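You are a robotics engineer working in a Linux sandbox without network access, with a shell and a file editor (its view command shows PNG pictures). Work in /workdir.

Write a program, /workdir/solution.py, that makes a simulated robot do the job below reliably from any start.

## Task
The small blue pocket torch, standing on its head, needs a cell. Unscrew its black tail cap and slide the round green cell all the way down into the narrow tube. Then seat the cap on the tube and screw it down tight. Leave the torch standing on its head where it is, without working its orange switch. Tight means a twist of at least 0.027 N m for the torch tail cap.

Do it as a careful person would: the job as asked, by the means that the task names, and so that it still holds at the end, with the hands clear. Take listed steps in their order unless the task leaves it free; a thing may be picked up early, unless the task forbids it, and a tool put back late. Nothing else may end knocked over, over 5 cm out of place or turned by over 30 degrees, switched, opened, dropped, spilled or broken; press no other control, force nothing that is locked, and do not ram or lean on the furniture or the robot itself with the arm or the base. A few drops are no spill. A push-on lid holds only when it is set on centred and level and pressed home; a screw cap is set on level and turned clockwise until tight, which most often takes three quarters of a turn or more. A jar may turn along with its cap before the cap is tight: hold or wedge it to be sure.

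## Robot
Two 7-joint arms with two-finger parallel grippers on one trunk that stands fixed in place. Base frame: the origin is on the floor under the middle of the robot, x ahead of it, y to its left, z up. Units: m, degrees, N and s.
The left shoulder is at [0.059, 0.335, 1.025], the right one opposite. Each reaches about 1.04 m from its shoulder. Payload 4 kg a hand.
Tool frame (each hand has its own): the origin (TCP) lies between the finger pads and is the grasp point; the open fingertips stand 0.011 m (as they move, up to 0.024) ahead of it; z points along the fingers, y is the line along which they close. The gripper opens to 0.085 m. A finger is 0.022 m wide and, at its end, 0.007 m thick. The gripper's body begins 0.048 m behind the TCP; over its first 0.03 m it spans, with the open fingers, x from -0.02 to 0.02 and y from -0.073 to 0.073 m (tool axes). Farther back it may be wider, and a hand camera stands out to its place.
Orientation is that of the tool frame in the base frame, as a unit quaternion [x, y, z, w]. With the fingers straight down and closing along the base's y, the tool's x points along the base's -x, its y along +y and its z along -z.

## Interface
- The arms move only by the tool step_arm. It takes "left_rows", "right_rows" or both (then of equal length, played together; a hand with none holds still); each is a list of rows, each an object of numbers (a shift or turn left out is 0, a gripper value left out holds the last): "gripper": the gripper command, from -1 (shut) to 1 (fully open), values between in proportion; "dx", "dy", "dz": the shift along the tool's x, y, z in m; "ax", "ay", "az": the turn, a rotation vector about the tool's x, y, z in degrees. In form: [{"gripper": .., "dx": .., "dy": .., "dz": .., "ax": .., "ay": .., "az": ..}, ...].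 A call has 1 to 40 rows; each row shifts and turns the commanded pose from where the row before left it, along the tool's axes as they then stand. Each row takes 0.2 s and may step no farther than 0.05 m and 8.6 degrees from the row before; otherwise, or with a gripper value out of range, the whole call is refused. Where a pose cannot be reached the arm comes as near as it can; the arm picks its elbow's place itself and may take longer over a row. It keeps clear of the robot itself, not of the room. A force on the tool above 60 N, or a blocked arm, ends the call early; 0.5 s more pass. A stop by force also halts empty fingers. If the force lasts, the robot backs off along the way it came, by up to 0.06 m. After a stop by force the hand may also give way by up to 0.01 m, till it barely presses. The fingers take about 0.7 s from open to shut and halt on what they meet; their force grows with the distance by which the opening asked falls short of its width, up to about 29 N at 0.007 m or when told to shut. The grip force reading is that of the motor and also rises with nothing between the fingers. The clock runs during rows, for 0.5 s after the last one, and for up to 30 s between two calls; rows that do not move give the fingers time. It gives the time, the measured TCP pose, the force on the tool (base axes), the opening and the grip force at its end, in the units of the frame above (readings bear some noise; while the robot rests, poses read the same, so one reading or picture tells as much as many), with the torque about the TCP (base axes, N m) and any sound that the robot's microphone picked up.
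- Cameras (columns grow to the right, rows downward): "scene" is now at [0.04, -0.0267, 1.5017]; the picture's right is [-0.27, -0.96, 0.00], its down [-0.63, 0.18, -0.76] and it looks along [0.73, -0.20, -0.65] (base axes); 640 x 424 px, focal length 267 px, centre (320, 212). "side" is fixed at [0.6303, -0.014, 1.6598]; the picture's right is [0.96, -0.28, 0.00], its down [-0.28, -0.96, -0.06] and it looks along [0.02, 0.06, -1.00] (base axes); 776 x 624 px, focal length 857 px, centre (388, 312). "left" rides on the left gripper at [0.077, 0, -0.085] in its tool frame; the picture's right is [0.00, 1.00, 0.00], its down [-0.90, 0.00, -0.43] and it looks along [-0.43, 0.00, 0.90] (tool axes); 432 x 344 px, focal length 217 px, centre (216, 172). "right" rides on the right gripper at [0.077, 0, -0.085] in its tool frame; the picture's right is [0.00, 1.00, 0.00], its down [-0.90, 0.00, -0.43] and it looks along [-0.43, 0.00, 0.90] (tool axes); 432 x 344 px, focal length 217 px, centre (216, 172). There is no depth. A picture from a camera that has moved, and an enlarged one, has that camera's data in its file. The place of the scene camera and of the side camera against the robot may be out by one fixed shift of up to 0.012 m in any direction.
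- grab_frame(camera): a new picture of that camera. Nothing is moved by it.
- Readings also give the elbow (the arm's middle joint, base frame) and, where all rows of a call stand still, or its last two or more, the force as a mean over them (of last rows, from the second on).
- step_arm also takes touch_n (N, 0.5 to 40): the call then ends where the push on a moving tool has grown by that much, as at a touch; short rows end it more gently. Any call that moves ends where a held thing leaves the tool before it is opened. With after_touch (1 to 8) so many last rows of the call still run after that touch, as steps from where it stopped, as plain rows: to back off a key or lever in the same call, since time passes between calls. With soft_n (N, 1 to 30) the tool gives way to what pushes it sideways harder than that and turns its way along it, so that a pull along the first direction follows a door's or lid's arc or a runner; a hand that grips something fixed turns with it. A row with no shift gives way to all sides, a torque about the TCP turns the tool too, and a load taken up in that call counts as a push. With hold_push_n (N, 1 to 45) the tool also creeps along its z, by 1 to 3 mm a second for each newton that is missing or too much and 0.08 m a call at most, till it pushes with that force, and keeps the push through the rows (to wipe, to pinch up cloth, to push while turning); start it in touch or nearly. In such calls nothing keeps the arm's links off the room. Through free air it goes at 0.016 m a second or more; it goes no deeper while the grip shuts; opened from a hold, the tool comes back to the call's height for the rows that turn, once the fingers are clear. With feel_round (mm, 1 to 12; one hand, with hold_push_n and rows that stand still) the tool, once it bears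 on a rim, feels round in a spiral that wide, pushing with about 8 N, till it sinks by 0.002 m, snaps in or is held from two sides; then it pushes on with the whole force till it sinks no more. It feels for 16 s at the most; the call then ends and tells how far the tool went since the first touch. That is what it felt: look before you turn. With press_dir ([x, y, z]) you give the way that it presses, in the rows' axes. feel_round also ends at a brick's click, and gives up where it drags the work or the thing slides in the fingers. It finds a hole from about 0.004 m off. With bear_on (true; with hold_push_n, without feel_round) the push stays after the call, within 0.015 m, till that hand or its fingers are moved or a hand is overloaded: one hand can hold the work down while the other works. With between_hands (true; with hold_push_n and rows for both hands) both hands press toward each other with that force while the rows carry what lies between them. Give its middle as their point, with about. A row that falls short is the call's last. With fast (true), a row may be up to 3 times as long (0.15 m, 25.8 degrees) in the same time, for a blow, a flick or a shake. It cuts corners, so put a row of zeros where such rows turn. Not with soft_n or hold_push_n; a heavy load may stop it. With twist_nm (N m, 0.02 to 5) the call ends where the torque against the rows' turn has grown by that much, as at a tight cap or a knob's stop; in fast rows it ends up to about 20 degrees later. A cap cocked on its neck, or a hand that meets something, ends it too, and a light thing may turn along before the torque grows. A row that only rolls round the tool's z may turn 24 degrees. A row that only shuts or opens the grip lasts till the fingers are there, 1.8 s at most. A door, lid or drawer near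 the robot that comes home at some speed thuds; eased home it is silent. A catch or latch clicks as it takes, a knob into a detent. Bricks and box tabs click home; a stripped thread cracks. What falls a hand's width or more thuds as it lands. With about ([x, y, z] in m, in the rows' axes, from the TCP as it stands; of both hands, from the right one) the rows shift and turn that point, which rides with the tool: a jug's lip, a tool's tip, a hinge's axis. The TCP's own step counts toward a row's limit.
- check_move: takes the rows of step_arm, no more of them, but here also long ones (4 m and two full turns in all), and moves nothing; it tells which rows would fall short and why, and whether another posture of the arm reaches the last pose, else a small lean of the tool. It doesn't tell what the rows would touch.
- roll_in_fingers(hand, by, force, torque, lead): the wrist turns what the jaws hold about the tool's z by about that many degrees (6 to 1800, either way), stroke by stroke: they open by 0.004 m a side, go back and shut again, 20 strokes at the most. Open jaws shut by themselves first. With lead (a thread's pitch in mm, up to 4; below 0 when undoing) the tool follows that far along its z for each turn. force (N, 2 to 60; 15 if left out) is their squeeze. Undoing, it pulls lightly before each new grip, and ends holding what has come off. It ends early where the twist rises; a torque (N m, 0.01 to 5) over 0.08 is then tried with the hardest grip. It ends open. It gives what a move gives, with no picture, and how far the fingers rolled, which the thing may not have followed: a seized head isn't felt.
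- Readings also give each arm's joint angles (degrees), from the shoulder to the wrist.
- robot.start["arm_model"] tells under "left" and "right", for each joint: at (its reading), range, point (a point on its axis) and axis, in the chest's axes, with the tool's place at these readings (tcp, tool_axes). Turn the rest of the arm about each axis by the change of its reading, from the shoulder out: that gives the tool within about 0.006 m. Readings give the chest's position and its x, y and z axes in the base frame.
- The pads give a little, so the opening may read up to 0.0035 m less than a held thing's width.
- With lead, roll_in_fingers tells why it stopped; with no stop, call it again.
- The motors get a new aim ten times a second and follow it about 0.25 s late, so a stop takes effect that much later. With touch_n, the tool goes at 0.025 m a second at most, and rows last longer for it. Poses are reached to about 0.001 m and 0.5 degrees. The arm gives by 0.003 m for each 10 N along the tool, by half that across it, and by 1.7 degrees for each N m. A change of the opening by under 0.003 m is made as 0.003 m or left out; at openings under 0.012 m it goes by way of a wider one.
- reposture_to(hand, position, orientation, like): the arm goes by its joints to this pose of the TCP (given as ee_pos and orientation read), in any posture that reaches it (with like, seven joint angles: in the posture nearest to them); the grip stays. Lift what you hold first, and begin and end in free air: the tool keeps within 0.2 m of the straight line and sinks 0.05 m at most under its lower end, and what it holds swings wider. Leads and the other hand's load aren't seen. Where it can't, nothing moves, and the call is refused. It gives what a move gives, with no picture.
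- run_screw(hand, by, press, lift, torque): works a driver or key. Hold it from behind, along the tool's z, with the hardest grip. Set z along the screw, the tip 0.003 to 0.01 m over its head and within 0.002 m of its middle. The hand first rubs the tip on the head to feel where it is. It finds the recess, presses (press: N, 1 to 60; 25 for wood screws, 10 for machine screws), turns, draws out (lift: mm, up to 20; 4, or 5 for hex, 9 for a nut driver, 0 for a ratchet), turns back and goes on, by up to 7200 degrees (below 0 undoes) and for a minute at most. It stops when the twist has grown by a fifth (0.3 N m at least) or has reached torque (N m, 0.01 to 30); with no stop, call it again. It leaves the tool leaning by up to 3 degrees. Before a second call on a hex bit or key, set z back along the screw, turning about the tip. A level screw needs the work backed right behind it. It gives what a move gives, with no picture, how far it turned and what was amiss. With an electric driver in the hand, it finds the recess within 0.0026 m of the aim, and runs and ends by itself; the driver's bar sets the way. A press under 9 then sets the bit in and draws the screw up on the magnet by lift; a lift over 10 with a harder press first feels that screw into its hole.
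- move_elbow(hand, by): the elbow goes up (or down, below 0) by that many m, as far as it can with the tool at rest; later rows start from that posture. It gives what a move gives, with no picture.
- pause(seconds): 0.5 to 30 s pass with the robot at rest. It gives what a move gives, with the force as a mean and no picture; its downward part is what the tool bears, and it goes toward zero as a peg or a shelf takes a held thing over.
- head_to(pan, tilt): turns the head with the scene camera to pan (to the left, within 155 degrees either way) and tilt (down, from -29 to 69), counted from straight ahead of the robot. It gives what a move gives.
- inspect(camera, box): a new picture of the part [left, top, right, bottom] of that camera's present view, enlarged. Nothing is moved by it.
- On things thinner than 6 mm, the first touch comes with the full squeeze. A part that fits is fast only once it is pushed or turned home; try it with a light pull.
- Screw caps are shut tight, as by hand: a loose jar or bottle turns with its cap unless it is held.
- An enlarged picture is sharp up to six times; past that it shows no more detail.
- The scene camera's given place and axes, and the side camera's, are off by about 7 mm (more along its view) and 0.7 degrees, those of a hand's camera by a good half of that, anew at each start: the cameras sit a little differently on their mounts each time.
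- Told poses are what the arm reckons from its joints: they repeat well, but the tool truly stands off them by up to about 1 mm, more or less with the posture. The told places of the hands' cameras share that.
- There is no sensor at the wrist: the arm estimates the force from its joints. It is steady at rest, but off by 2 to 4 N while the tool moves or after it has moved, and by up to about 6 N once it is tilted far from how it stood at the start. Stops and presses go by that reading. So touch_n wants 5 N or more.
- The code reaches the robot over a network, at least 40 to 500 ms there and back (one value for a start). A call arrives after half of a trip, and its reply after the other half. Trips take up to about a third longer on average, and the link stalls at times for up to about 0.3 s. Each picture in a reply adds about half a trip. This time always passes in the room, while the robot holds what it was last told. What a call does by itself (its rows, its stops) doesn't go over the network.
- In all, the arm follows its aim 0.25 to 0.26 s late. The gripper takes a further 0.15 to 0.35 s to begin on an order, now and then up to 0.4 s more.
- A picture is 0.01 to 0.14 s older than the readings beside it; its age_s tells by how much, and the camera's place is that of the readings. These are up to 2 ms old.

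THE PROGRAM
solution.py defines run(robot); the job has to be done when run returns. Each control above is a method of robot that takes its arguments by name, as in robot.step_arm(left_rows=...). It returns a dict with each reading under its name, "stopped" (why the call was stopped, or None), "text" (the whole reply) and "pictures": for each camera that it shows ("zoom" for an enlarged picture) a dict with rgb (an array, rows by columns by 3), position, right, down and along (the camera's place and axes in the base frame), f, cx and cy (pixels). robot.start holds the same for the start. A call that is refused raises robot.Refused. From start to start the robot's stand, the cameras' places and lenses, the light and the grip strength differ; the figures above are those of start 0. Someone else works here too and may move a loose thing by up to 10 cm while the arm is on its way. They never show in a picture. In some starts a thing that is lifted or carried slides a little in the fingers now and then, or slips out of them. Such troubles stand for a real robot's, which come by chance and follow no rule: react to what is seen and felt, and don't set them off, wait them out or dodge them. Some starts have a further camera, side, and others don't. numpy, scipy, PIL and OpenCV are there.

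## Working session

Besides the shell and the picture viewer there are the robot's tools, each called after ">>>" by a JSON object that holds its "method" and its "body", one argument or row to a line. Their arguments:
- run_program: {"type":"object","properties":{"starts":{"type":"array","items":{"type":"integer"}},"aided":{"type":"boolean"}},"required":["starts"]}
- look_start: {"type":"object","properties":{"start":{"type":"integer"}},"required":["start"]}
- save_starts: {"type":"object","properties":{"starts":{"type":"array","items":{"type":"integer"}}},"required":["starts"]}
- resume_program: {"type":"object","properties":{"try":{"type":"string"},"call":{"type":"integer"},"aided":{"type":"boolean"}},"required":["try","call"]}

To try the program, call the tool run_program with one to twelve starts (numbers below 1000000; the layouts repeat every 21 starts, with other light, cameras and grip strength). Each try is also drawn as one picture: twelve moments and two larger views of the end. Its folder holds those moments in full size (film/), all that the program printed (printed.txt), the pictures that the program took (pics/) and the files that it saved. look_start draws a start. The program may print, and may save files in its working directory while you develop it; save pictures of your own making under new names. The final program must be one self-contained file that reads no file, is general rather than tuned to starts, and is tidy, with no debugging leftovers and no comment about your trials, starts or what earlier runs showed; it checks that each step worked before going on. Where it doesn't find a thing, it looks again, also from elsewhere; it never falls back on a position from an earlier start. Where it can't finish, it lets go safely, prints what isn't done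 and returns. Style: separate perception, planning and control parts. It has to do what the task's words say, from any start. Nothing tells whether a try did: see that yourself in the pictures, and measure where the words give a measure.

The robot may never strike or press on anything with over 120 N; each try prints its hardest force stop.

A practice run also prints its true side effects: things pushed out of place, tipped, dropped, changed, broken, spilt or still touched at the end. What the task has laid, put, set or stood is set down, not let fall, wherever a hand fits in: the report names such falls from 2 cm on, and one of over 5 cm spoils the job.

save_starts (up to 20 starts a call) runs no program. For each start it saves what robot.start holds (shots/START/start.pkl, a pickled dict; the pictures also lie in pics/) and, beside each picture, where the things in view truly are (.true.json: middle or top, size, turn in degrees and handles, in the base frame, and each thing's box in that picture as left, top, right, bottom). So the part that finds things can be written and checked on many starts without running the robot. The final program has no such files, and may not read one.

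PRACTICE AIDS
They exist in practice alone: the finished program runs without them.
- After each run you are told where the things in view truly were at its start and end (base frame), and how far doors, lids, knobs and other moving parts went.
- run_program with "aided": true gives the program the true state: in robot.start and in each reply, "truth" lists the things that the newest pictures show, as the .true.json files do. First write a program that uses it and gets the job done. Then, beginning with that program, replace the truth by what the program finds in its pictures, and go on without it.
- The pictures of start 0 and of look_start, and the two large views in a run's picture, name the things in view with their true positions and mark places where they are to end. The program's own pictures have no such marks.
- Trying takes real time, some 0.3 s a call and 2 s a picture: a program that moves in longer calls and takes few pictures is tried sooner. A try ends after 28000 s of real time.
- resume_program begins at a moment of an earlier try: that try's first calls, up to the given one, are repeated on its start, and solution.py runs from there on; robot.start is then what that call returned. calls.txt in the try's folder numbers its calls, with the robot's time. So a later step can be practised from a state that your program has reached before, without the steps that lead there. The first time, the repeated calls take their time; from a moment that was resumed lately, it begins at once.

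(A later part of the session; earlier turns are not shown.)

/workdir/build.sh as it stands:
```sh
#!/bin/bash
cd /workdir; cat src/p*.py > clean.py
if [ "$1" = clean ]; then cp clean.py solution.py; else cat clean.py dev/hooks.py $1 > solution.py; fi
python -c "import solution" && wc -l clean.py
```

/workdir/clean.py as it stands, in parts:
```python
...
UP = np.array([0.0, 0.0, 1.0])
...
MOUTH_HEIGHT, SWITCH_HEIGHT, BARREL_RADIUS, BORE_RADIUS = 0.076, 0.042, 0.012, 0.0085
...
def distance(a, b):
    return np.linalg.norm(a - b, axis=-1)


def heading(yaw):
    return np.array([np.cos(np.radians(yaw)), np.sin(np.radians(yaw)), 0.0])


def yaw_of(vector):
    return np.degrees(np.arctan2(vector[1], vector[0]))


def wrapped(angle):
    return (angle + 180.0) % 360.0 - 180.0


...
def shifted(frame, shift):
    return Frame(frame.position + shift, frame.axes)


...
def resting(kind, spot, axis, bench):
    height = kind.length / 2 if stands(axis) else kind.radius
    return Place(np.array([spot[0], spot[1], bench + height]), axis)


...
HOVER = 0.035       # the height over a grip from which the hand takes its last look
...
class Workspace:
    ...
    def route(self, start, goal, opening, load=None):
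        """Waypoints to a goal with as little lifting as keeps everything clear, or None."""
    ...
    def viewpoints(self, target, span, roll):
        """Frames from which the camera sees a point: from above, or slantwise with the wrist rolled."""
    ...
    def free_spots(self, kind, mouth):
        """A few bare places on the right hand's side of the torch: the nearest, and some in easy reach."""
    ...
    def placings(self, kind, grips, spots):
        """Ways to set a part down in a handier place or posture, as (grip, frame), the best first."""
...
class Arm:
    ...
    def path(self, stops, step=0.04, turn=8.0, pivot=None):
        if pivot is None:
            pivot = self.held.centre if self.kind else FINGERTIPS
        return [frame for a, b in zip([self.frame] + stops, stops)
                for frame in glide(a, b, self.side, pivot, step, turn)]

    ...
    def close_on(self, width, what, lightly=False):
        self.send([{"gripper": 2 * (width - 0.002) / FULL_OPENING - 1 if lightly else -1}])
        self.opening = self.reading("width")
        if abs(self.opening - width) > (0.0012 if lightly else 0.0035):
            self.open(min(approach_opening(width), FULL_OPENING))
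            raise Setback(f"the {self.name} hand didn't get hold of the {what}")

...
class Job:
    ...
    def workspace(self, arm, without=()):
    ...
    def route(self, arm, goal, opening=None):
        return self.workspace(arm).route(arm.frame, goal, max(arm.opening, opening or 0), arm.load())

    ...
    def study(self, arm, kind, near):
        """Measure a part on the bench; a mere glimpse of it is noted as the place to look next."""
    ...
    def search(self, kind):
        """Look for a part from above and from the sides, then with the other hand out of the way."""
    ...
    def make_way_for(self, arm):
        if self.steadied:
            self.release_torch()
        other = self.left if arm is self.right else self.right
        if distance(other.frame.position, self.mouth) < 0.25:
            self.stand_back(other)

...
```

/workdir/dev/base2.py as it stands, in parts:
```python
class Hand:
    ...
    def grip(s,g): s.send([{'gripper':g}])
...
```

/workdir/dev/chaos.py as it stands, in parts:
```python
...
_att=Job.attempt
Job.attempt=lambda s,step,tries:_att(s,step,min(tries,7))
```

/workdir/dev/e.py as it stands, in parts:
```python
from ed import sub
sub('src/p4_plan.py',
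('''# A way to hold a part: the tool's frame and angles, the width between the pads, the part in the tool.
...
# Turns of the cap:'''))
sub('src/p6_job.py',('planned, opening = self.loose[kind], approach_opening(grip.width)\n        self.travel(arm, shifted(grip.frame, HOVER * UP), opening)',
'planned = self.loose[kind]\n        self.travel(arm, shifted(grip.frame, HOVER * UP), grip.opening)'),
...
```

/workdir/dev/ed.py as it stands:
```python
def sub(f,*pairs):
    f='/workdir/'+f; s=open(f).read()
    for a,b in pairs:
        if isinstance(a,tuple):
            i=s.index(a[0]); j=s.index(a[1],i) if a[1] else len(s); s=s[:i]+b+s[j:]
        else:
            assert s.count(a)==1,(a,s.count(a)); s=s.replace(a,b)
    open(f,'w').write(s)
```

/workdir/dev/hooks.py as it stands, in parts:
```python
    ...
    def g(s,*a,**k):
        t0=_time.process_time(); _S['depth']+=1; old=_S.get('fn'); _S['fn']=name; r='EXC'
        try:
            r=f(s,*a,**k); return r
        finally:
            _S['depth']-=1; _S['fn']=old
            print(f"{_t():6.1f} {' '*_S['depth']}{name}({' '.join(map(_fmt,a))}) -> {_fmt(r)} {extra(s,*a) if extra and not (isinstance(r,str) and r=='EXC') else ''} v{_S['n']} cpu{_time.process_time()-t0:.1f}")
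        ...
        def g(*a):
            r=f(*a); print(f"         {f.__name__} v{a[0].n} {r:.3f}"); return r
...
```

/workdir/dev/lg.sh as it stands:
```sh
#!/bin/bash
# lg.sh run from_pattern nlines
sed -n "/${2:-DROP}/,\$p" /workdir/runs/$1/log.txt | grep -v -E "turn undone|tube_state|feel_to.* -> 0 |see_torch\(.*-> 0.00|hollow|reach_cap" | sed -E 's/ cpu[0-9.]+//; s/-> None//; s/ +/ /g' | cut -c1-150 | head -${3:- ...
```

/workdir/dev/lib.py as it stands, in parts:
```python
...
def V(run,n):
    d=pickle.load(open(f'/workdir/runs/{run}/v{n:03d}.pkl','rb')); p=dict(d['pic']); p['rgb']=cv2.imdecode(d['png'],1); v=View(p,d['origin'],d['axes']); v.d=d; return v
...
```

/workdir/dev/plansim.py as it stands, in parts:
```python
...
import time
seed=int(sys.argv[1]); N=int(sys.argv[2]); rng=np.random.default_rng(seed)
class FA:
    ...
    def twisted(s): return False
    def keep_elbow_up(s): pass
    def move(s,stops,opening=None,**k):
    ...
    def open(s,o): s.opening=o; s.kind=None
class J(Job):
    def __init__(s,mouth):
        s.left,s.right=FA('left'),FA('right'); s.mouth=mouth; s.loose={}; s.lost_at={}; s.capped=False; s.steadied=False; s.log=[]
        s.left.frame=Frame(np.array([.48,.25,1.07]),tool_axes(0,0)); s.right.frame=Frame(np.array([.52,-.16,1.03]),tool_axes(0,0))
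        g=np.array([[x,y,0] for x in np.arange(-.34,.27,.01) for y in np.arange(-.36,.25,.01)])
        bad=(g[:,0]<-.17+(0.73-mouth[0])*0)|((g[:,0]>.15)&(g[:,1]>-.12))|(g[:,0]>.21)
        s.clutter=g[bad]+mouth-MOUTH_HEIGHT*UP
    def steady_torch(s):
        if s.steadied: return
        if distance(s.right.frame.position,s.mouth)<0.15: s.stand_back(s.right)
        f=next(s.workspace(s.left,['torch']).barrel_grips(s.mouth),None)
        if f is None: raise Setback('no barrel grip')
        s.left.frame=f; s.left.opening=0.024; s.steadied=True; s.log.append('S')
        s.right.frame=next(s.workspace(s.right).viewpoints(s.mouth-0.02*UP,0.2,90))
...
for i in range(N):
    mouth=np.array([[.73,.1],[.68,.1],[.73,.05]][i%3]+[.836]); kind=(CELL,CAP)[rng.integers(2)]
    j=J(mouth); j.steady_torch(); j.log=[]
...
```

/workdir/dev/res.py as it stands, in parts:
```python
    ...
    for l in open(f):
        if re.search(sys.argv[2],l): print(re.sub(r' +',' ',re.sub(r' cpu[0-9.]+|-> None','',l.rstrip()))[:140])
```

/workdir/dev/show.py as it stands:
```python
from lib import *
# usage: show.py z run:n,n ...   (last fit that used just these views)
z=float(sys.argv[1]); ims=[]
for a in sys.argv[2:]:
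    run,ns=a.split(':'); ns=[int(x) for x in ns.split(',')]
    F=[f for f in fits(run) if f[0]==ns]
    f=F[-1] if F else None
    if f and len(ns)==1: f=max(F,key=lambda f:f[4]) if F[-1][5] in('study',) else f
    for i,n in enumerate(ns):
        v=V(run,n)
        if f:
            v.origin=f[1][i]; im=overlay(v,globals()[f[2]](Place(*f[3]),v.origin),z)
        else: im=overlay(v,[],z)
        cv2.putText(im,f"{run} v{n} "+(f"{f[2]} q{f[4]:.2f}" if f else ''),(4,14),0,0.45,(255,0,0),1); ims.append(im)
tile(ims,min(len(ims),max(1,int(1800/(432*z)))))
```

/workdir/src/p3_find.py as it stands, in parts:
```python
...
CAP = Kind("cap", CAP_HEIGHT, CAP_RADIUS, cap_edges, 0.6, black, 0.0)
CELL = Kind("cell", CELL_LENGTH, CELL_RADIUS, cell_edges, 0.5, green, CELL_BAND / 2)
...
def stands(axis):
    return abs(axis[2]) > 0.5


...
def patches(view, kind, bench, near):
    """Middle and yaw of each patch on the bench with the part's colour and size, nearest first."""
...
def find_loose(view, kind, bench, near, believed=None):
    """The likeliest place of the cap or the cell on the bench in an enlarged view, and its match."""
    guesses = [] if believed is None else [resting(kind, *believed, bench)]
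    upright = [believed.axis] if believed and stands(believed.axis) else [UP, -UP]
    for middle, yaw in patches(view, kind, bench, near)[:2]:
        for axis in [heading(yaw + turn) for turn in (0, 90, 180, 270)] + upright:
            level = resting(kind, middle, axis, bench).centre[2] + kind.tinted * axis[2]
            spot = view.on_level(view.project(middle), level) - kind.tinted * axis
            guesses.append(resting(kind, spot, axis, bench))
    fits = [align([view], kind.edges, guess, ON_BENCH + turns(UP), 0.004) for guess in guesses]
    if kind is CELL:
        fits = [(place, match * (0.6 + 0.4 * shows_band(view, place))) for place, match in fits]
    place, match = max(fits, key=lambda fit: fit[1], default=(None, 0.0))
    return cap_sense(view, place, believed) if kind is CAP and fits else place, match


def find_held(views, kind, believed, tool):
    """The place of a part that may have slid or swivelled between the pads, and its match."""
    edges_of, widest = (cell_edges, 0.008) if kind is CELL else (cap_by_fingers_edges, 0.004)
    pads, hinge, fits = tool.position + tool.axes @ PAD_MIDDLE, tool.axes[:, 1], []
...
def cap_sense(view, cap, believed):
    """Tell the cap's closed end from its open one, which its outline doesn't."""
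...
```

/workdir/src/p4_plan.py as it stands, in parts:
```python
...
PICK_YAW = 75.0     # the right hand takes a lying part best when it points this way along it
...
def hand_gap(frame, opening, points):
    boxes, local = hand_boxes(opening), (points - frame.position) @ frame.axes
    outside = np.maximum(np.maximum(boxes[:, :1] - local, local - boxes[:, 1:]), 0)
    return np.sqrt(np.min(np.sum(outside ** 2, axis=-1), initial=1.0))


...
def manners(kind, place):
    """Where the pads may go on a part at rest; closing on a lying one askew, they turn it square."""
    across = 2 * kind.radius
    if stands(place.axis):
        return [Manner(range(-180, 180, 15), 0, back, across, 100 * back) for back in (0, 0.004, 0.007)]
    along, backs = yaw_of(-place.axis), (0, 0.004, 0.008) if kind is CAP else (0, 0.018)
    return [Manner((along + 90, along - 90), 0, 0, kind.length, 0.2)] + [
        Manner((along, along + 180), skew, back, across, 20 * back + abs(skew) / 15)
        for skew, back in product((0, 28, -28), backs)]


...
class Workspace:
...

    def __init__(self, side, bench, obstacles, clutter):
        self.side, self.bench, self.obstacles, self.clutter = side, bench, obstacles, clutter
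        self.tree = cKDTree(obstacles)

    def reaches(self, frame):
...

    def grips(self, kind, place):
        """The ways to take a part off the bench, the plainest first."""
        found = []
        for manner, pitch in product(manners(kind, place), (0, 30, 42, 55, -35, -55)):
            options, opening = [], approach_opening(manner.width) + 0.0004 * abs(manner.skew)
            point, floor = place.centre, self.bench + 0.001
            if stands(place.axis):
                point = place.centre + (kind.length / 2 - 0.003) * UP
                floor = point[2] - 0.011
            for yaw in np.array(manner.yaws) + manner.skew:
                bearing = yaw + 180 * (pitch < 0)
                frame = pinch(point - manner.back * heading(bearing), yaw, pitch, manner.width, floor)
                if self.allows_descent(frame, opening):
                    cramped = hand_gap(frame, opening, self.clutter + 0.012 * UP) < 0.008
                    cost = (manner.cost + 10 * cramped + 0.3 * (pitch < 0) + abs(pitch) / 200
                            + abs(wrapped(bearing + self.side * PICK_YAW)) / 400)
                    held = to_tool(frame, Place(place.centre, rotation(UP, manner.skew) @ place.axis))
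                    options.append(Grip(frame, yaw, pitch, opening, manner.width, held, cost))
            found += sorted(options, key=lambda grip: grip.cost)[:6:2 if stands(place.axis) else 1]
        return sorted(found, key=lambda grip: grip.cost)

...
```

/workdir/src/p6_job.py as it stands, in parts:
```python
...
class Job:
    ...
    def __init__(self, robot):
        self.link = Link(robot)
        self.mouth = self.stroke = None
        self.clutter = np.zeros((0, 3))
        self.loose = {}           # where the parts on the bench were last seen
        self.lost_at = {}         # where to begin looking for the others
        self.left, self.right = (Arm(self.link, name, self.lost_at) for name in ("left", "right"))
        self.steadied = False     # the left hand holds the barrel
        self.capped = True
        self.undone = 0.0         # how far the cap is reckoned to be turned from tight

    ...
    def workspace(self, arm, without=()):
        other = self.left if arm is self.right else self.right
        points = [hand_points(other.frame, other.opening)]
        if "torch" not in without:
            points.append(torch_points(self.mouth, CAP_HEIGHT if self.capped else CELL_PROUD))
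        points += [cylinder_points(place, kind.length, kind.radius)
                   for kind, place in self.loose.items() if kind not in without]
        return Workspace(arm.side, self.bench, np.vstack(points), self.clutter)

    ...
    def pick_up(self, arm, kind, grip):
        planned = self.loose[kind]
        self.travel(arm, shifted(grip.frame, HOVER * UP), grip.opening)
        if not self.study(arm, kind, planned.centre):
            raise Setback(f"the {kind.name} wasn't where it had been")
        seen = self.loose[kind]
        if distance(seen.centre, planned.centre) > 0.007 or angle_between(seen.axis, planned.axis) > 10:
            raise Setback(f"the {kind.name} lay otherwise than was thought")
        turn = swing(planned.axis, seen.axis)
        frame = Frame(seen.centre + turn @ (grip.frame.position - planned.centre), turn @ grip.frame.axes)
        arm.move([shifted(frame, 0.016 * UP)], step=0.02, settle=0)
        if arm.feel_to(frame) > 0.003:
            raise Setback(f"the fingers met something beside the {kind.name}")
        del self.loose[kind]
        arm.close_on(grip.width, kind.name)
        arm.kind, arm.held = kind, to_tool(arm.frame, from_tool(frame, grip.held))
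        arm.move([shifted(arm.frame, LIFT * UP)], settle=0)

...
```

```bash
cd /workdir/dev; sed -i 's/s.steadied=False; s.log=\[\]/s.steadied=False; s.log=[]; s.failed=[]/; s/kind=(CELL,CAP)\[rng.integers(2)\]/kind=(CELL,CAP)[int(os.environ.get("K",rng.integers(2)))]/' plansim.py
(K=1 timeout 280 python plansim.py 1 60 | grep -E "FAIL|^\[" | cut -c1-260 > /tmp/a.txt &) ; sleep 3
python - <<'E'
from ed import sub
sub('src/p3_find.py',
("""    return cap_sense(view, place, believed) if kind is CAP and fits else place, match
""","""    if fits and kind is CAP:
        place = cap_sense(view, place, believed)
    elif fits and stands(place.axis):
        match += 0.15    # the flanks of a standing cell mirror the bench, and hardly show
    return place, match
"""))
sub('src/p4_plan.py',
("closing on a lying one askew, they turn it square","closing on a lying cell askew, they turn it square"),
("""    along, backs = yaw_of(-place.axis), (0, 0.004, 0.008) if kind is CAP else (0, 0.018)
""","""    along = yaw_of(-place.axis)
    skews, backs = ((0,), (0, 0.004, 0.008)) if kind is CAP else ((0, 28, -28), (0, 0.018))
"""),
("product((0, 28, -28), backs)]","product(skews, backs)]"),
("""    def __init__(self, side, bench, obstacles, clutter):
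        self.side, self.bench, self.obstacles, self.clutter = side, bench, obstacles, clutter
        self.tree = cKDTree(obstacles)
""","""    def __init__(self, side, bench, obstacles, clutter, failed):
        self.side, self.bench, self.obstacles, self.clutter = side, bench, obstacles, clutter
        self.tree, self.failed = cKDTree(obstacles), failed
"""),
("""    def grips(self, kind, place):
""","""    def drawbacks(self, frame, opening):
        \"\"\"One for a grip among clutter, and one for every two times that much the same grip has failed.\"\"\"
        failures = sum(distance(frame.position, past.position) < 0.012
                       and distance(frame.axes, past.axes).max() < 0.2 for past in self.failed)
        return int(hand_gap(frame, opening, self.clutter + 0.012 * UP) < 0.008) + failures // 2

    def grips(self, kind, place):
"""),
("""                    cramped = hand_gap(frame, opening, self.clutter + 0.012 * UP) < 0.008
                    cost = (manner.cost + 10 * cramped + 0.3 * (pitch < 0) + abs(pitch) / 200
                            + abs(wrapped(bearing + self.side * PICK_YAW)) / 400)
""","""                    cost = (manner.cost + 10 * self.drawbacks(frame, opening) + 0.3 * (pitch < 0)
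                            + abs(pitch) / 200 + abs(wrapped(bearing + self.side * PICK_YAW)) / 400)
"""))
sub('src/p6_job.py',
("""        self.left, self.right = (Arm""","""        self.failed = []          # the frames of grips that came to nothing
        self.left, self.right = (Arm"""),
("np.vstack(points), self.clutter)","np.vstack(points), self.clutter, self.failed)"),
("""        planned = self.loose[kind]
        self.travel""","""        \"\"\"Take a part off the bench, after a last look at it from just above the grip.\"\"\"
        planned = self.loose[kind]
        self.failed.append(grip.frame)
        self.travel"""),
("""        arm.close_on(grip.width, kind.name)
""","""        arm.close_on(grip.width, kind.name)
        self.failed.pop()
"""))
E
K=1 timeout 280 python plansim.py 1 60 | grep -E "FAIL|^\[" | cut -c1-260; sleep 5; echo BEFORE; cat /tmp/a.txt
```

```text
BEFORETraceback (most recent call last):
  File "/workdir/dev/plansim.py", line 46, in <module>
    try: j.fetch(kind); r='ok'
         ~~~~~~~^^^^^^
  File "src", line 1320, in fetch
  File "src", line 1293, in rearrange
  File "src", line 1237, in make_way_for
  File "src", line 1105, in stand_back
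  File "src", line 1095, in go_to_one
AttributeError: 'FA' object has no attribute 'keep_elbow_over'. Did you mean: 'keep_elbow_up'?
Traceback (most recent call last):
  File "/workdir/dev/plansim.py", line 46, in <module>
    try: j.fetch(kind); r='ok'
         ~~~~~~~^^^^^^
  File "src", line 1334, in fetch
  File "src", line 1307, in rearrange
  File "src", line 1248, in make_way_for
  File "src", line 1116, in stand_back
  File "src", line 1106, in go_to_one
AttributeError: 'FA' object has no attribute 'keep_elbow_over'. Did you mean: 'keep_elbow_up'?
```

```bash
cd /workdir/dev; sed -i 's/def keep_elbow_up(s): pass/def keep_elbow_over(s,h): pass/' plansim.py
sed 's/^seed=int/_m=manners\nif os.environ.get("SK"):\n    _g=Workspace.grips.__globals__; exec(__import__("inspect").cleandoc(open("\/workdir\/src\/p4_plan.py").read().split("def stretch")[0].split("def approach_opening")[1].join(["def approach_opening",""]).replace("((0,), (0, 0.004","((0,14,-14), (0, 0.004")).replace("\\n","\\n"),_g) if 0 else exec("def approach_opening"+open("\/workdir\/src\/p4_plan.py").read().split("def stretch")[0].split("def approach_opening")[1].replace("((0,), (0, 0.004","((0,14,-14), (0, 0.004"),_g)\nseed=int/' plansim.py > plansim2.py
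(K=1 SK=1 timeout 500 python plansim2.py 1 60 2>&1 | grep -E "FAIL|^\[|Error" | cut -c1-200 > /tmp/a.txt &) ; K=1 timeout 500 python plansim.py 1 60 2>&1| grep -E "FAIL|^\[|Error" | cut -c1-300; sleep 45; echo SKEW14; cat /tmp/a.txt
```

```text
2 cap [39,-71 a-89]  FAIL no way was found to take hold of the cap 0s
21 cap [24,27 a152]  FAIL no way was found to take hold of the cap 0s
42 cap [63,-9 a161]  FAIL no way was found to take hold of the cap 0s
47 cap [87,41 a67]  FAIL no way was found to take hold of the cap 0s
48 cap [41,3 a-17]  FAIL no way was found to take hold of the cap 0s
[(('cap', 'FAIL', 0), 5), (('cap', 'ok', 0), 10), (('cap', 'ok', 1), 11), (('cap', 'ok', 2), 15), (('cap', 'ok', 3), 19)]
SKEW14
21 cap [24,27 a152]  FAIL no way was found to take hold of the cap 0s
42 cap [63,-9 a161]  FAIL no way was found to take hold of the cap 0s
47 cap [87,41 a67]  FAIL no way was found to take hold of the cap 0s
48 cap [41,3 a-17]  FAIL no way was found to take hold of the cap 0s
[(('cap', 'FAIL', 0), 4), (('cap', 'ok', 0), 10), (('cap', 'ok', 1), 11), (('cap', 'ok', 2), 15), (('cap', 'ok', 3), 20)]
```

```bash
cd /workdir/dev; sed '/^from collections import Counter/,$d' plansim.py > ps_base.py; cat > t6.py <<'E'
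import sys; sys.argv=['x','1','1']
exec(open('ps_base.py').read())
for i,(dx,dy,a) in ((2,(39,-71,-89)),(21,(24,27,152)),(42,(63,-9,161)),(47,(87,41,67)),(48,(41,3,-17))):
    mouth=np.array([[.73,.1],[.68,.1],[.73,.05]][i%3]+[.836]); j=J(mouth); j.steady_torch()
    p=resting(CAP,mouth+[dx/1e3,dy/1e3,0],heading(a+180),j.bench); j.loose[CAP]=p
    j.right.frame=next(j.workspace(j.right).viewpoints(p.centre,0.3,0))
    for arm,alone in ((j.right,False),(j.right,True),(j.left,True)):
        if alone: j.make_way_for(arm)
        sp=j.workspace(arm,[CAP]); gs=sp.grips(CAP,p); spots=j.workspace(j.right,[CAP]).free_spots(CAP,mouth)
        pl=list(islice(sp.placings(CAP,gs,spots),0,80,5))
        print(i,arm.name,alone,[(round(wrapped(g.yaw)),g.pitch,g.width) for g in gs][:5],len(pl),sum(bool(j.route(arm,shifted(g.frame,HOVER*UP),g.opening)) for g,_ in pl))
E
python t6.py
```

```text
2 right False [(91, 55, 0.0248), (91, 55, 0.0248), (91, 55, 0.0248)] 16 16
2 right True [(91, 55, 0.0248), (91, 55, 0.0248), (91, 55, 0.0248)] 16 16
2 left True [] 0 0
21 right False [] 0 0
21 right True [] 0 0
21 left True [] 0 0
42 right False [] 0 0
42 right True [] 0 0
42 left True [] 0 0
47 right False [] 0 0
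47 right True [] 0 0
47 left True [] 0 0
48 right False [] 0 0
48 right True [] 0 0
48 left True [] 0 0
```

```bash
cd /workdir; sed -i 's/min(tries,7)/min(tries,9)/' dev/chaos.py; ./build.sh dev/chaos.py; awk 'length>110{print FILENAME":"FNR": "$0}' src/*.py
```

```text
1623 clean.py
```

>>> {"method": "run_program", "body": {
  "starts": [6,13,15,17],
  "aided": true
}}

```text
start 6: the program ran to its end; ended at 355 s after 246 calls; force stops 0; side effects: none; picture: runs/033_start6/film.png
truly, at the start (base frame, m): pocket torch middle [0.73, 0.1, 0.798], turned -90.0 degrees; rechargeable cell middle [0.71, -0.05, 0.767], turned 90.0 degrees; pocket torch tube top [0.73, 0.1, 0.79], turned -90.0 degrees; torch tail cap middle [0.73, 0.1, 0.844], turned -90.0 degrees
truly, at the end (base frame, m): pocket torch middle [0.73, 0.1, 0.798], turned -89.0 degrees; rechargeable cell middle [0.73, 0.099, 0.815], turned -91.0 degrees; pocket torch tube top [0.73, 0.1, 0.79], turned -89.0 degrees; torch tail cap middle [0.73, 0.1, 0.844], turned -51.0 degrees; pocket torch switch middle [0.715, 0.1, 0.802], slid to -0.0 (shut 0.0, open 0.006); stylus middle [0.87, -0.301, 0.764], turned 75.0 degrees; torch reflector middle [0.961, -0.157, 0.777], turned -58.0 degrees; cell tester sliding contact middle [0.94, 0.495, 0.79], slid to 0.0 (shut 0.0, open 0.012); treble knob middle [0.899, 0.152, 0.771], turned to 50.0 degrees (shut -135.0, open 135.0); cell tester middle [0.96, 0.455, 0.776], turned -90.0 degrees; bass knob middle [0.904, 0.133, 0.771], turned to -0.0 degrees (shut -135.0, open 135.0); black lamp wire middle [0.989, -0.137, 0.782]; sponge middle [0.72, 0.7, 0.776]; red clip jaw middle [0.98, -0.079, 0.767], turned to -0.0 degrees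 (shut 0.0, open 14.0); yellow lamp wire middle [0.995, -0.147, 0.779]; red clip middle [0.979, -0.079, 0.764], turned 164.0 degrees
truly, parts that move: pocket torch switch slides from 0 (shut) to 6 (open) mm: -0 at the start, -0 to -0 on the way, -0 at the end; volume knob turns from 0 (shut) to 270 (open) degrees: 70 at the start, 70 to 70 on the way, 70 at the end; bass knob turns from -135 (shut) to 135 (open) degrees: -0 at the start, -0 to -0 on the way, -0 at the end; treble knob turns from -135 (shut) to 135 (open) degrees: 50 at the start, 50 to 50 on the way, 50 at the end; red clip jaw turns from 0 (shut) to 14 (open) degrees: -0 at the start, -0 to -0 on the way, -0 at the end; small black clip jaw turns from 0 (shut) to 14 (open) degrees: -0 at the start, -0 to -0 on the way, -0 at the end; cell tester sliding contact slides from 0 (shut) to 12 (open) mm: 0 at the start, 0 to 0 on the way, 0 at the end
3 setbacks; The cell is in and the cap is tight.

start 13: the program ran to its end; ended at 538 s after 698 calls; force stops 0; side effects: pocket torch/cap tipped; pocket torch/cap on the floor; picture: runs/033_start13/film.png
truly, at the start (base frame, m): pocket torch middle [0.68, 0.1, 0.798], turned -90.0 degrees; rechargeable cell middle [0.66, -0.05, 0.767], turned 90.0 degrees; pocket torch tube top [0.68, 0.1, 0.79], turned -90.0 degrees; torch tail cap middle [0.68, 0.1, 0.844], turned -90.0 degrees; pocket torch switch middle [0.665, 0.1, 0.802], slid to -0.0 (shut 0.0, open 0.006); stylus middle [0.82, -0.301, 0.764], turned 75.0 degrees
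truly, at the end (base frame, m): pocket torch middle [0.681, 0.099, 0.798], turned -89.0 degrees; rechargeable cell middle [0.681, 0.1, 0.815], turned 121.0 degrees; pocket torch tube top [0.681, 0.099, 0.79], turned -89.0 degrees; pocket torch switch middle [0.666, 0.099, 0.802], slid to -0.0 (shut 0.0, open 0.006); stylus middle [0.82, -0.301, 0.764], turned 75.0 degrees; torch reflector middle [0.911, -0.157, 0.777], turned -58.0 degrees; treble knob middle [0.849, 0.152, 0.771], turned to 50.0 degrees (shut -135.0, open 135.0); cell tester middle [0.91, 0.455, 0.776], turned -90.0 degrees; bass knob middle [0.854, 0.133, 0.771], turned to -0.0 degrees (shut -135.0, open 135.0); black lamp wire middle [0.939, -0.137, 0.782]; red clip jaw middle [0.93, -0.079, 0.767], turned to -0.0 degrees (shut 0.0, open 14.0); yellow lamp wire middle [0.945, -0.147, 0.779]; sponge middle [0.67, 0.7, 0.776]; red clip middle [0.929, -0.079, 0.764], turned 164.0 degrees; red lamp wire middle [0.948, -0.15, 0.781]; switch cap middle [0.938, -0.166, 0.761], turned -132.0 degrees
truly, parts that move: pocket torch switch slides from 0 (shut) to 6 (open) mm: -0 at the start, -0 to -0 on the way, -0 at the end; bass knob turns from -135 (shut) to 135 (open) degrees: -0 at the start, -0 to -0 on the way, -0 at the end; volume knob turns from 0 (shut) to 270 (open) degrees: 70 at the start, 70 to 70 on the way, 70 at the end; treble knob turns from -135 (shut) to 135 (open) degrees: 50 at the start, 50 to 50 on the way, 50 at the end; red clip jaw turns from 0 (shut) to 14 (open) degrees: -0 at the start, -0 to -0 on the way, -0 at the end; cell tester sliding contact slides from 0 (shut) to 12 (open) mm: 0 at the start, 0 to 0 on the way, 0 at the end; small black clip jaw turns from 0 (shut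) to 14 (open) degrees: -0 at the start, -0 to -0 on the way, -0 at the end; phone power button slides from 0 (shut) to 0 (open) mm: -0 at the start, -0 to -0 on the way, -0 at the end
11 setbacks; Not done: screw the cap on.

start 15: the program ran to its end; ended at 579 s after 734 calls; force stops 0; side effects: pocket torch/cap tipped; picture: runs/033_start15/film.png
truly, at the start (base frame, m): pocket torch middle [0.73, 0.05, 0.798], turned -90.0 degrees; rechargeable cell middle [0.71, -0.1, 0.767], turned 90.0 degrees; pocket torch tube top [0.73, 0.05, 0.79], turned -90.0 degrees; torch tail cap middle [0.73, 0.05, 0.844], turned -90.0 degrees; pocket torch switch middle [0.715, 0.05, 0.802], slid to -0.0 (shut 0.0, open 0.006)
truly, at the end (base frame, m): pocket torch middle [0.732, 0.049, 0.798], turned -87.0 degrees; rechargeable cell middle [0.732, 0.05, 0.815], turned 150.0 degrees; pocket torch tube top [0.732, 0.049, 0.79], turned -87.0 degrees; pocket torch switch middle [0.717, 0.048, 0.802], slid to -0.0 (shut 0.0, open 0.006); torch tail cap middle [0.86, -0.048, 0.768], turned 121.0 degrees; stylus middle [0.87, -0.351, 0.764], turned 75.0 degrees; torch reflector middle [0.961, -0.207, 0.777], turned -58.0 degrees; treble knob middle [0.899, 0.102, 0.771], turned to 50.0 degrees (shut -135.0, open 135.0); cell tester middle [0.96, 0.405, 0.776], turned -90.0 degrees; bass knob middle [0.904, 0.083, 0.771], turned to -0.0 degrees (shut -135.0, open 135.0); black lamp wire middle [0.989, -0.187, 0.782]; red clip jaw middle [0.98, -0.129, 0.767], turned to -0.0 degrees (shut 0.0, open 14.0); sponge middle [0.72, 0.65, 0.776]; yellow lamp wire middle [0.995, -0.197, 0.779]; red clip middle [0.979, -0.129, 0.764], turned 164.0 degrees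; red lamp wire middle [0.998, -0.2, 0.781]
truly, parts that move: pocket torch switch slides from 0 (shut) to 6 (open) mm: -0 at the start, -0 to -0 on the way, -0 at the end; bass knob turns from -135 (shut) to 135 (open) degrees: -0 at the start, -0 to -0 on the way, -0 at the end; volume knob turns from 0 (shut) to 270 (open) degrees: 70 at the start, 70 to 70 on the way, 70 at the end; treble knob turns from -135 (shut) to 135 (open) degrees: 50 at the start, 50 to 50 on the way, 50 at the end; red clip jaw turns from 0 (shut) to 14 (open) degrees: -0 at the start, -0 to -0 on the way, -0 at the end; small black clip jaw turns from 0 (shut) to 14 (open) degrees: -0 at the start, -0 to -0 on the way, -0 at the end; tail cap spring slides from 0 (shut) to 2 (open) mm: -0 at the start, -0 to -0 on the way, -0 at the end; phone power button slides from 0 (shut) to 0 (open) mm: -0 at the start, -0 to -0 on the way, -0 at the end
11 setbacks; Not done: screw the cap on.

start 17: the program ran to its end; ended at 320 s after 270 calls; force stops 0; side effects: none; picture: runs/033_start17/film.png
truly, at the start (base frame, m): pocket torch middle [0.73, 0.05, 0.798], turned -90.0 degrees; rechargeable cell middle [0.71, -0.1, 0.767], turned 90.0 degrees; pocket torch tube top [0.73, 0.05, 0.79], turned -90.0 degrees; torch tail cap middle [0.73, 0.05, 0.844], turned -90.0 degrees; pocket torch switch middle [0.715, 0.05, 0.802], slid to -0.0 (shut 0.0, open 0.006)
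truly, at the end (base frame, m): pocket torch middle [0.729, 0.051, 0.798], turned -88.0 degrees; rechargeable cell middle [0.729, 0.052, 0.815], turned 97.0 degrees; pocket torch tube top [0.729, 0.051, 0.79], turned -88.0 degrees; torch tail cap middle [0.729, 0.051, 0.844], turned 169.0 degrees; pocket torch switch middle [0.714, 0.05, 0.802], slid to -0.0 (shut 0.0, open 0.006); stylus middle [0.87, -0.351, 0.764], turned 75.0 degrees; torch reflector middle [0.961, -0.207, 0.777], turned -58.0 degrees; cell tester sliding contact middle [0.94, 0.445, 0.79], slid to 0.0 (shut 0.0, open 0.012); treble knob middle [0.899, 0.102, 0.771], turned to 50.0 degrees (shut -135.0, open 135.0); cell tester middle [0.96, 0.405, 0.776], turned -90.0 degrees; bass knob middle [0.904, 0.083, 0.771], turned to -0.0 degrees (shut -135.0, open 135.0); black lamp wire middle [0.989, -0.187, 0.782]; sponge middle [0.72, 0.65, 0.776]; red clip jaw middle [0.98, -0.129, 0.767], turned to -0.0 degrees (shut 0.0, open 14.0); yellow lamp wire middle [0.995, -0.197, 0.779]; red clip middle [0.979, -0.129, 0.764], turned 164.0 degrees
truly, parts that move: pocket torch switch slides from 0 (shut) to 6 (open) mm: -0 at the start, -0 to -0 on the way, -0 at the end; bass knob turns from -135 (shut) to 135 (open) degrees: -0 at the start, -0 to -0 on the way, -0 at the end; treble knob turns from -135 (shut) to 135 (open) degrees: 50 at the start, 50 to 50 on the way, 50 at the end; volume knob turns from 0 (shut) to 270 (open) degrees: 70 at the start, 70 to 70 on the way, 70 at the end; red clip jaw turns from 0 (shut) to 14 (open) degrees: -0 at the start, -0 to -0 on the way, -0 at the end; cell tester sliding contact slides from 0 (shut) to 12 (open) mm: 0 at the start, 0 to 0 on the way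, 0 at the end; small black clip jaw turns from 0 (shut) to 14 (open) degrees: -0 at the start, -0 to -0 on the way, -0 at the end; tail cap spring slides from 0 (shut) to 2 (open) mm: -0 at the start, -0 to -0 on the way, -0 at the end
3 setbacks; The cell is in and the cap is tight.
```

```bash
cd /workdir/dev; for s in 13 15; do echo == $s; ./lg.sh 033_start$s "DROP cap" 300 | grep -v register| sed -E 's/ el .*//' | cut -c1-130 | head -14; done; grep -c "study(.* cap.*True" ../runs/033_start1[35]/log.txt; grep -E "^Setback" ../runs/033_start15/log.txt | sort | uniq -c
```

```text
== 13
 DROP cap [618.4 53.1 825. ] ax(y-170 t70.1)
Setback: dropped on purpose.
 heard: thud, thud
 164.5 view_from(right [618.4 53.1 759.5] 0.3 0)
 164.5 study(right cap [863.7 112.1 771.9]) -> False None T [619. 52. 826.] y70.0 t70 v45
 164.5 study(right cap [945.3 36.9 771.9]) -> False None T [619. 52. 826.] y70.0 t70 v46
 167.8 view_from(right [618.4 53.1 759.5] 0.3 70)
 167.8 study(right cap [526.8 -44.1 771.9]) -> False None T [619. 52. 826.] y70.0 t70 v48
 170.8 release_torch() v49
 175.7 view_from(right [679.9 100.3 759.5] 0.3 0)
 175.7 study(right cap [946.6 38.2 771.9]) -> False None T [619. 52. 826.] y70.0 t70 v52
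 178.6 view_from(right [618.4 53.1 759.5] 0.3 -70)
 178.6 study(right cap [696.2 170.5 771.9]) -> False None T [619. 52. 826.] y70.0 t70 v54
 178.6 study(right cap [696.5 169.3 771.9]) -> False None T [619. 52. 826.] y70.0 t70 v56
== 15
 DROP cap [723.2 -14.7 821.5] ax(y179 t36.1)
Setback: dropped on purpose.
 171.7 view_from(right [723.2 -14.7 759.5] 0.3 0)
 171.7 study(right cap [760.5 86.7 771.9]) -> False None T [860. -48. 768.] y121.0 t180 v39
 171.7 study(right cap [742.1 105.4 771.9]) -> False None T [860. -48. 768.] y121.0 t180 v40
 171.7 study(right cap [867.3 -40.3 771.9]) -> False None T [860. -48. 768.] y121.0 t180 v41
 171.7 study(right cap [1037.7 -95.8 771.9]) -> False None T [860. -48. 768.] y121.0 t180 v43
 171.7 study(right cap [ 939.8 -188.7 771.9]) -> False None T [860. -48. 768.] y121.0 t180 v44
 175.4 view_from(right [723.2 -14.7 759.5] 0.3 70)
 175.4 study(right cap [ 633.3 -112.3 771.9]) -> False None T [860. -48. 768.] y121.0 t180 v46
 175.4 study(right cap [782.6 66. 771.9]) -> False None T [860. -48. 768.] y121.0 t180 v48
 175.4 study(right cap [ 971.7 -197.4 771.9]) -> False None T [860. -48. 768.] y121.0 t180 v49
 179.0 release_torch() v49
 184.6 view_from(right [731.5 51.7 759.5] 0.3 0)
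../runs/033_start13/log.txt:2
../runs/033_start15/log.txt:2
      3 Setback: dropped on purpose.
      8 Setback: the cap wasn't found.
```

```bash
cd /workdir/dev; grep "study(right cap\|study(left cap" ../runs/033_start15/log.txt | sed -E 's/ cpu[0-9.]+//; s/ +/ /g; s/T \[.*t180//' | cut -c1-90 | sed -n 3,32p; python show.py 1 033_start15:38,41,42,50
```

```text
 171.7 study(right cap [760.5 86.7 771.9]) -> False None  v39
 171.7 study(right cap [742.1 105.4 771.9]) -> False None  v40
 171.7 study(right cap [867.3 -40.3 771.9]) -> False None  v41
 171.7 study(right cap [1037.7 -95.8 771.9]) -> False None  v43
 171.7 study(right cap [ 939.8 -188.7 771.9]) -> False None  v44
 175.4 study(right cap [ 633.3 -112.3 771.9]) -> False None  v46
 175.4 study(right cap [782.6 66. 771.9]) -> False None  v48
 175.4 study(right cap [ 971.7 -197.4 771.9]) -> False None  v49
 184.6 study(right cap [861.1 -46.8 771.9]) -> False None  v52
 187.5 study(right cap [ 624.2 -105.4 771.9]) -> False None  v54
 187.5 study(right cap [725.7 123.8 771.9]) -> False None  v56
 192.7 study(right cap [ 633. -112.8 771.9]) -> False None  v58
 192.7 study(right cap [781.7 65.6 771.9]) -> False None  v60
 192.7 study(right cap [ 965. -195.5 771.9]) -> False None  v61
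 199.2 study(left cap [859.9 -42.1 771.9]) -> False None  v64
 202.1 study(left cap [726.7 69.6 771.9]) -> False None  v66
 202.1 study(left cap [626.3 71.3 771.9]) -> False None  v67
 202.1 study(left cap [859.6 -43.8 771.9]) -> False None  v69
 202.1 study(left cap [1015.1 -134.1 771.9]) -> False None  v70
 202.1 study(left cap [944.8 -46.5 771.9]) -> False None  v71
 207.8 study(left cap [637.1 81.6 771.9]) -> False None  v73
 207.8 study(left cap [783.5 86.5 771.9]) -> False None  v75
 207.8 study(left cap [1026.5 -119.6 771.9]) -> False None  v76
 207.8 study(left cap [1023. -175.5 771.9]) -> False None  v77
 223.0 study(right cap [747.3 98.8 772. ]) -> False None  v84
 223.0 study(right cap [866.4 -39. 772. ]) -> False None  v85
 223.0 study(right cap [1036.4 -94.7 772. ]) -> False None  v87
 226.5 study(right cap [784.3 66. 772. ]) -> False None  v89
 226.5 study(right cap [ 633.1 -114.1 772. ]) -> False None  v90
 226.5 study(right cap [ 966.9 -194.4 772. ]) -> False None  v92
```

View /workdir/viz/m.png

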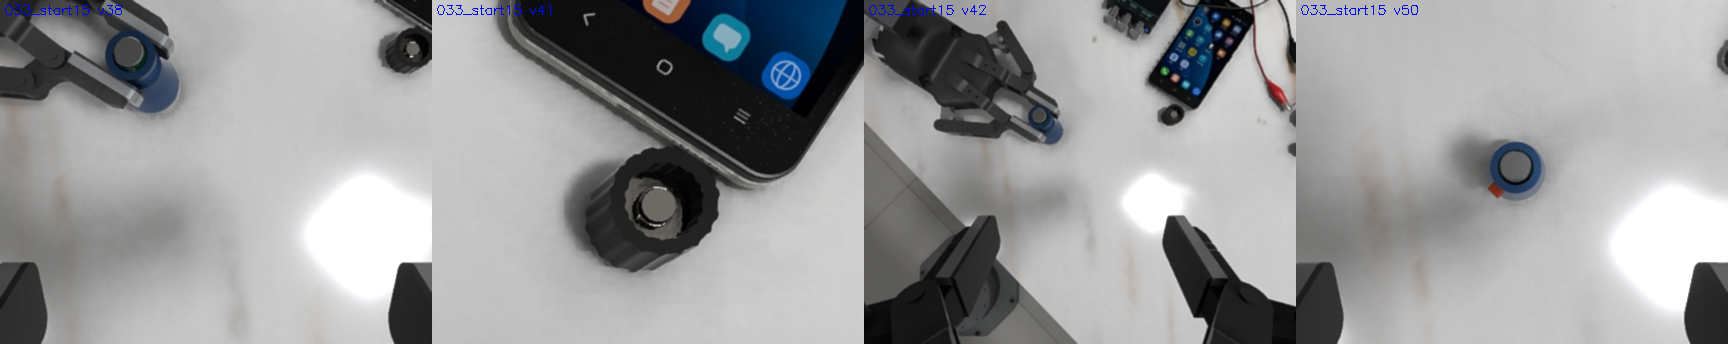

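```bash
cd /workdir/dev; python - <<'E'
from ed import sub
sub('src/p3_find.py',
("""    for middle, yaw in patches(view, kind, bench, near)[:2]:
""","""    for middle, yaw in patches(view, kind, bench, near)[:2] or [(near, 0.0)]:
"""),
("""    place, match = max(fits, key=lambda fit: fit[1], default=(None, 0.0))
    if fits and kind is CAP:
        place = cap_sense(view, place, believed)
    elif fits and stands(place.axis):
        match += 0.15    # the flanks of a standing cell mirror the bench, and hardly show
    return place, match
""","""    place, match = max(fits, key=lambda fit: fit[1])
    if kind is CAP:
        return cap_sense(view, place, believed), match
    return place, match + 0.15 * stands(place.axis)    # standing, the cell's flanks mirror the bench
"""))
E
cat > ev3.py <<'E'
from lib import *
from multiprocessing import Pool
import re
# every study of the logs: true and false matches
def one(a):
    run,kn,near,n=a; kind=CAP if kn=='cap' else CELL
    v=V(run,n); t=v.d['truth'].get('torch tail cap' if kn=='cap' else 'rechargeable cell')
    bench=v.d['mouth'][2]-MOUTH_HEIGHT
    p,m=find_loose(v,kind,bench,near)
    return (run[:3]+run[9:],n,kn,round(float(m),2),round(distance(p.centre[:2],np.array(t['centre'][:2]))*1000) if t else 999,round(distance(near[:2],np.array(t['centre'][:2]))*1000) if t else 999)
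J=[];seen=set()
for run in sorted(os.listdir('/workdir/runs')):
    f=f'/workdir/runs/{run}/log.txt'
    if not os.path.exists(f) or int(run[:3])<int(sys.argv[1]): continue
    for l in open(f):
        m=re.search(r'study\((\w+) (\w+) \[([^\]]+)\]\) -> (\w+).* v(\d+) cpu',l)
        if m and m[4]=='False':
            near=np.array(m[3].split(),float)/1000; key=(run,m[1],m[2],*np.round(near[:2]/0.015))
            if key not in seen: seen.add(key); J.append((run,m[2],near,int(m[5])))
print(len(J))
out=Pool(2).map(one,J)
for k in ('cap','cell'):
    print(k,'false',sorted([o[:2]+o[3:5] for o in out if o[2]==k and o[4]>12],key=lambda o:-o[2])[:8])
    print(k,'near',[o[:2]+o[3:5] for o in out if o[2]==k and o[5]<20][:25])
E
time python ev3.py 24
```

```text
192
cap false [('0305', 26, 0.43, 89), ('03313', 200, 0.43, 75), ('0301', 26, 0.42, 34), ('0302', 28, 0.42, 84), ('0300', 30, 0.41, 57), ('03313', 126, 0.33, 154), ('03313', 208, 0.33, 122), ('03313', 54, 0.32, 148)]
cap near [('0254', 55, 0.5, 2), ('0314', 39, 0.56, 2), ('03315', 41, 0.23, 10), ('03315', 52, 0.67, 3), ('03315', 64, 0.65, 3)]
cell false [('0244', 36, 0.37, 211), ('0256', 58, 0.36, 181), ('02918', 8, 0.34, 196), ('0326', 43, 0.34, 232), ('0247', 27, 0.29, 242), ('0247', 63, 0.29, 241), ('03315', 22, 0.28, 102), ('03317', 22, 0.27, 148)]
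cell near [('0243', 45, 0.78, 1), ('0244', 37, 0.14, 5), ('0244', 41, 0.51, 1), ('0244', 48, 0.55, 3), ('0244', 82, 0.22, 12), ('0244', 107, 0.08, 11), ('0244', 215, 0.57, 2), ('0247', 24, 0.63, 4), ('0253', 21, 0.79, 1), ('0253', 43, 0.88, 1), ('0253', 79, 0.61, 2), ('0256', 22, 0.86, 1), ('0256', 40, 0.69, 2), ('0256', 48, 0.75, 2), ('0256', 60, 0.37, 3), ('0256', 65, 0.69, 2), ('0256', 81, 0.62, 1), ('0278', 22, 0.97, 0), ('0316', 25, 0.61, 3), ('0316', 38, 0.78, 2), ('03210', 24, 0.6, 2), ('0326', 25, 0.48, 4), ('0326', 33, 0.61, 2), ('0326', 45, 0.59, 2), ('0326', 49, 0.59, 1)]
real	0m16.030s
user	0m29.843s
sys	0m0.386s
```

```bash
cd /workdir; ./build.sh
```

```text
1621 clean.py
```

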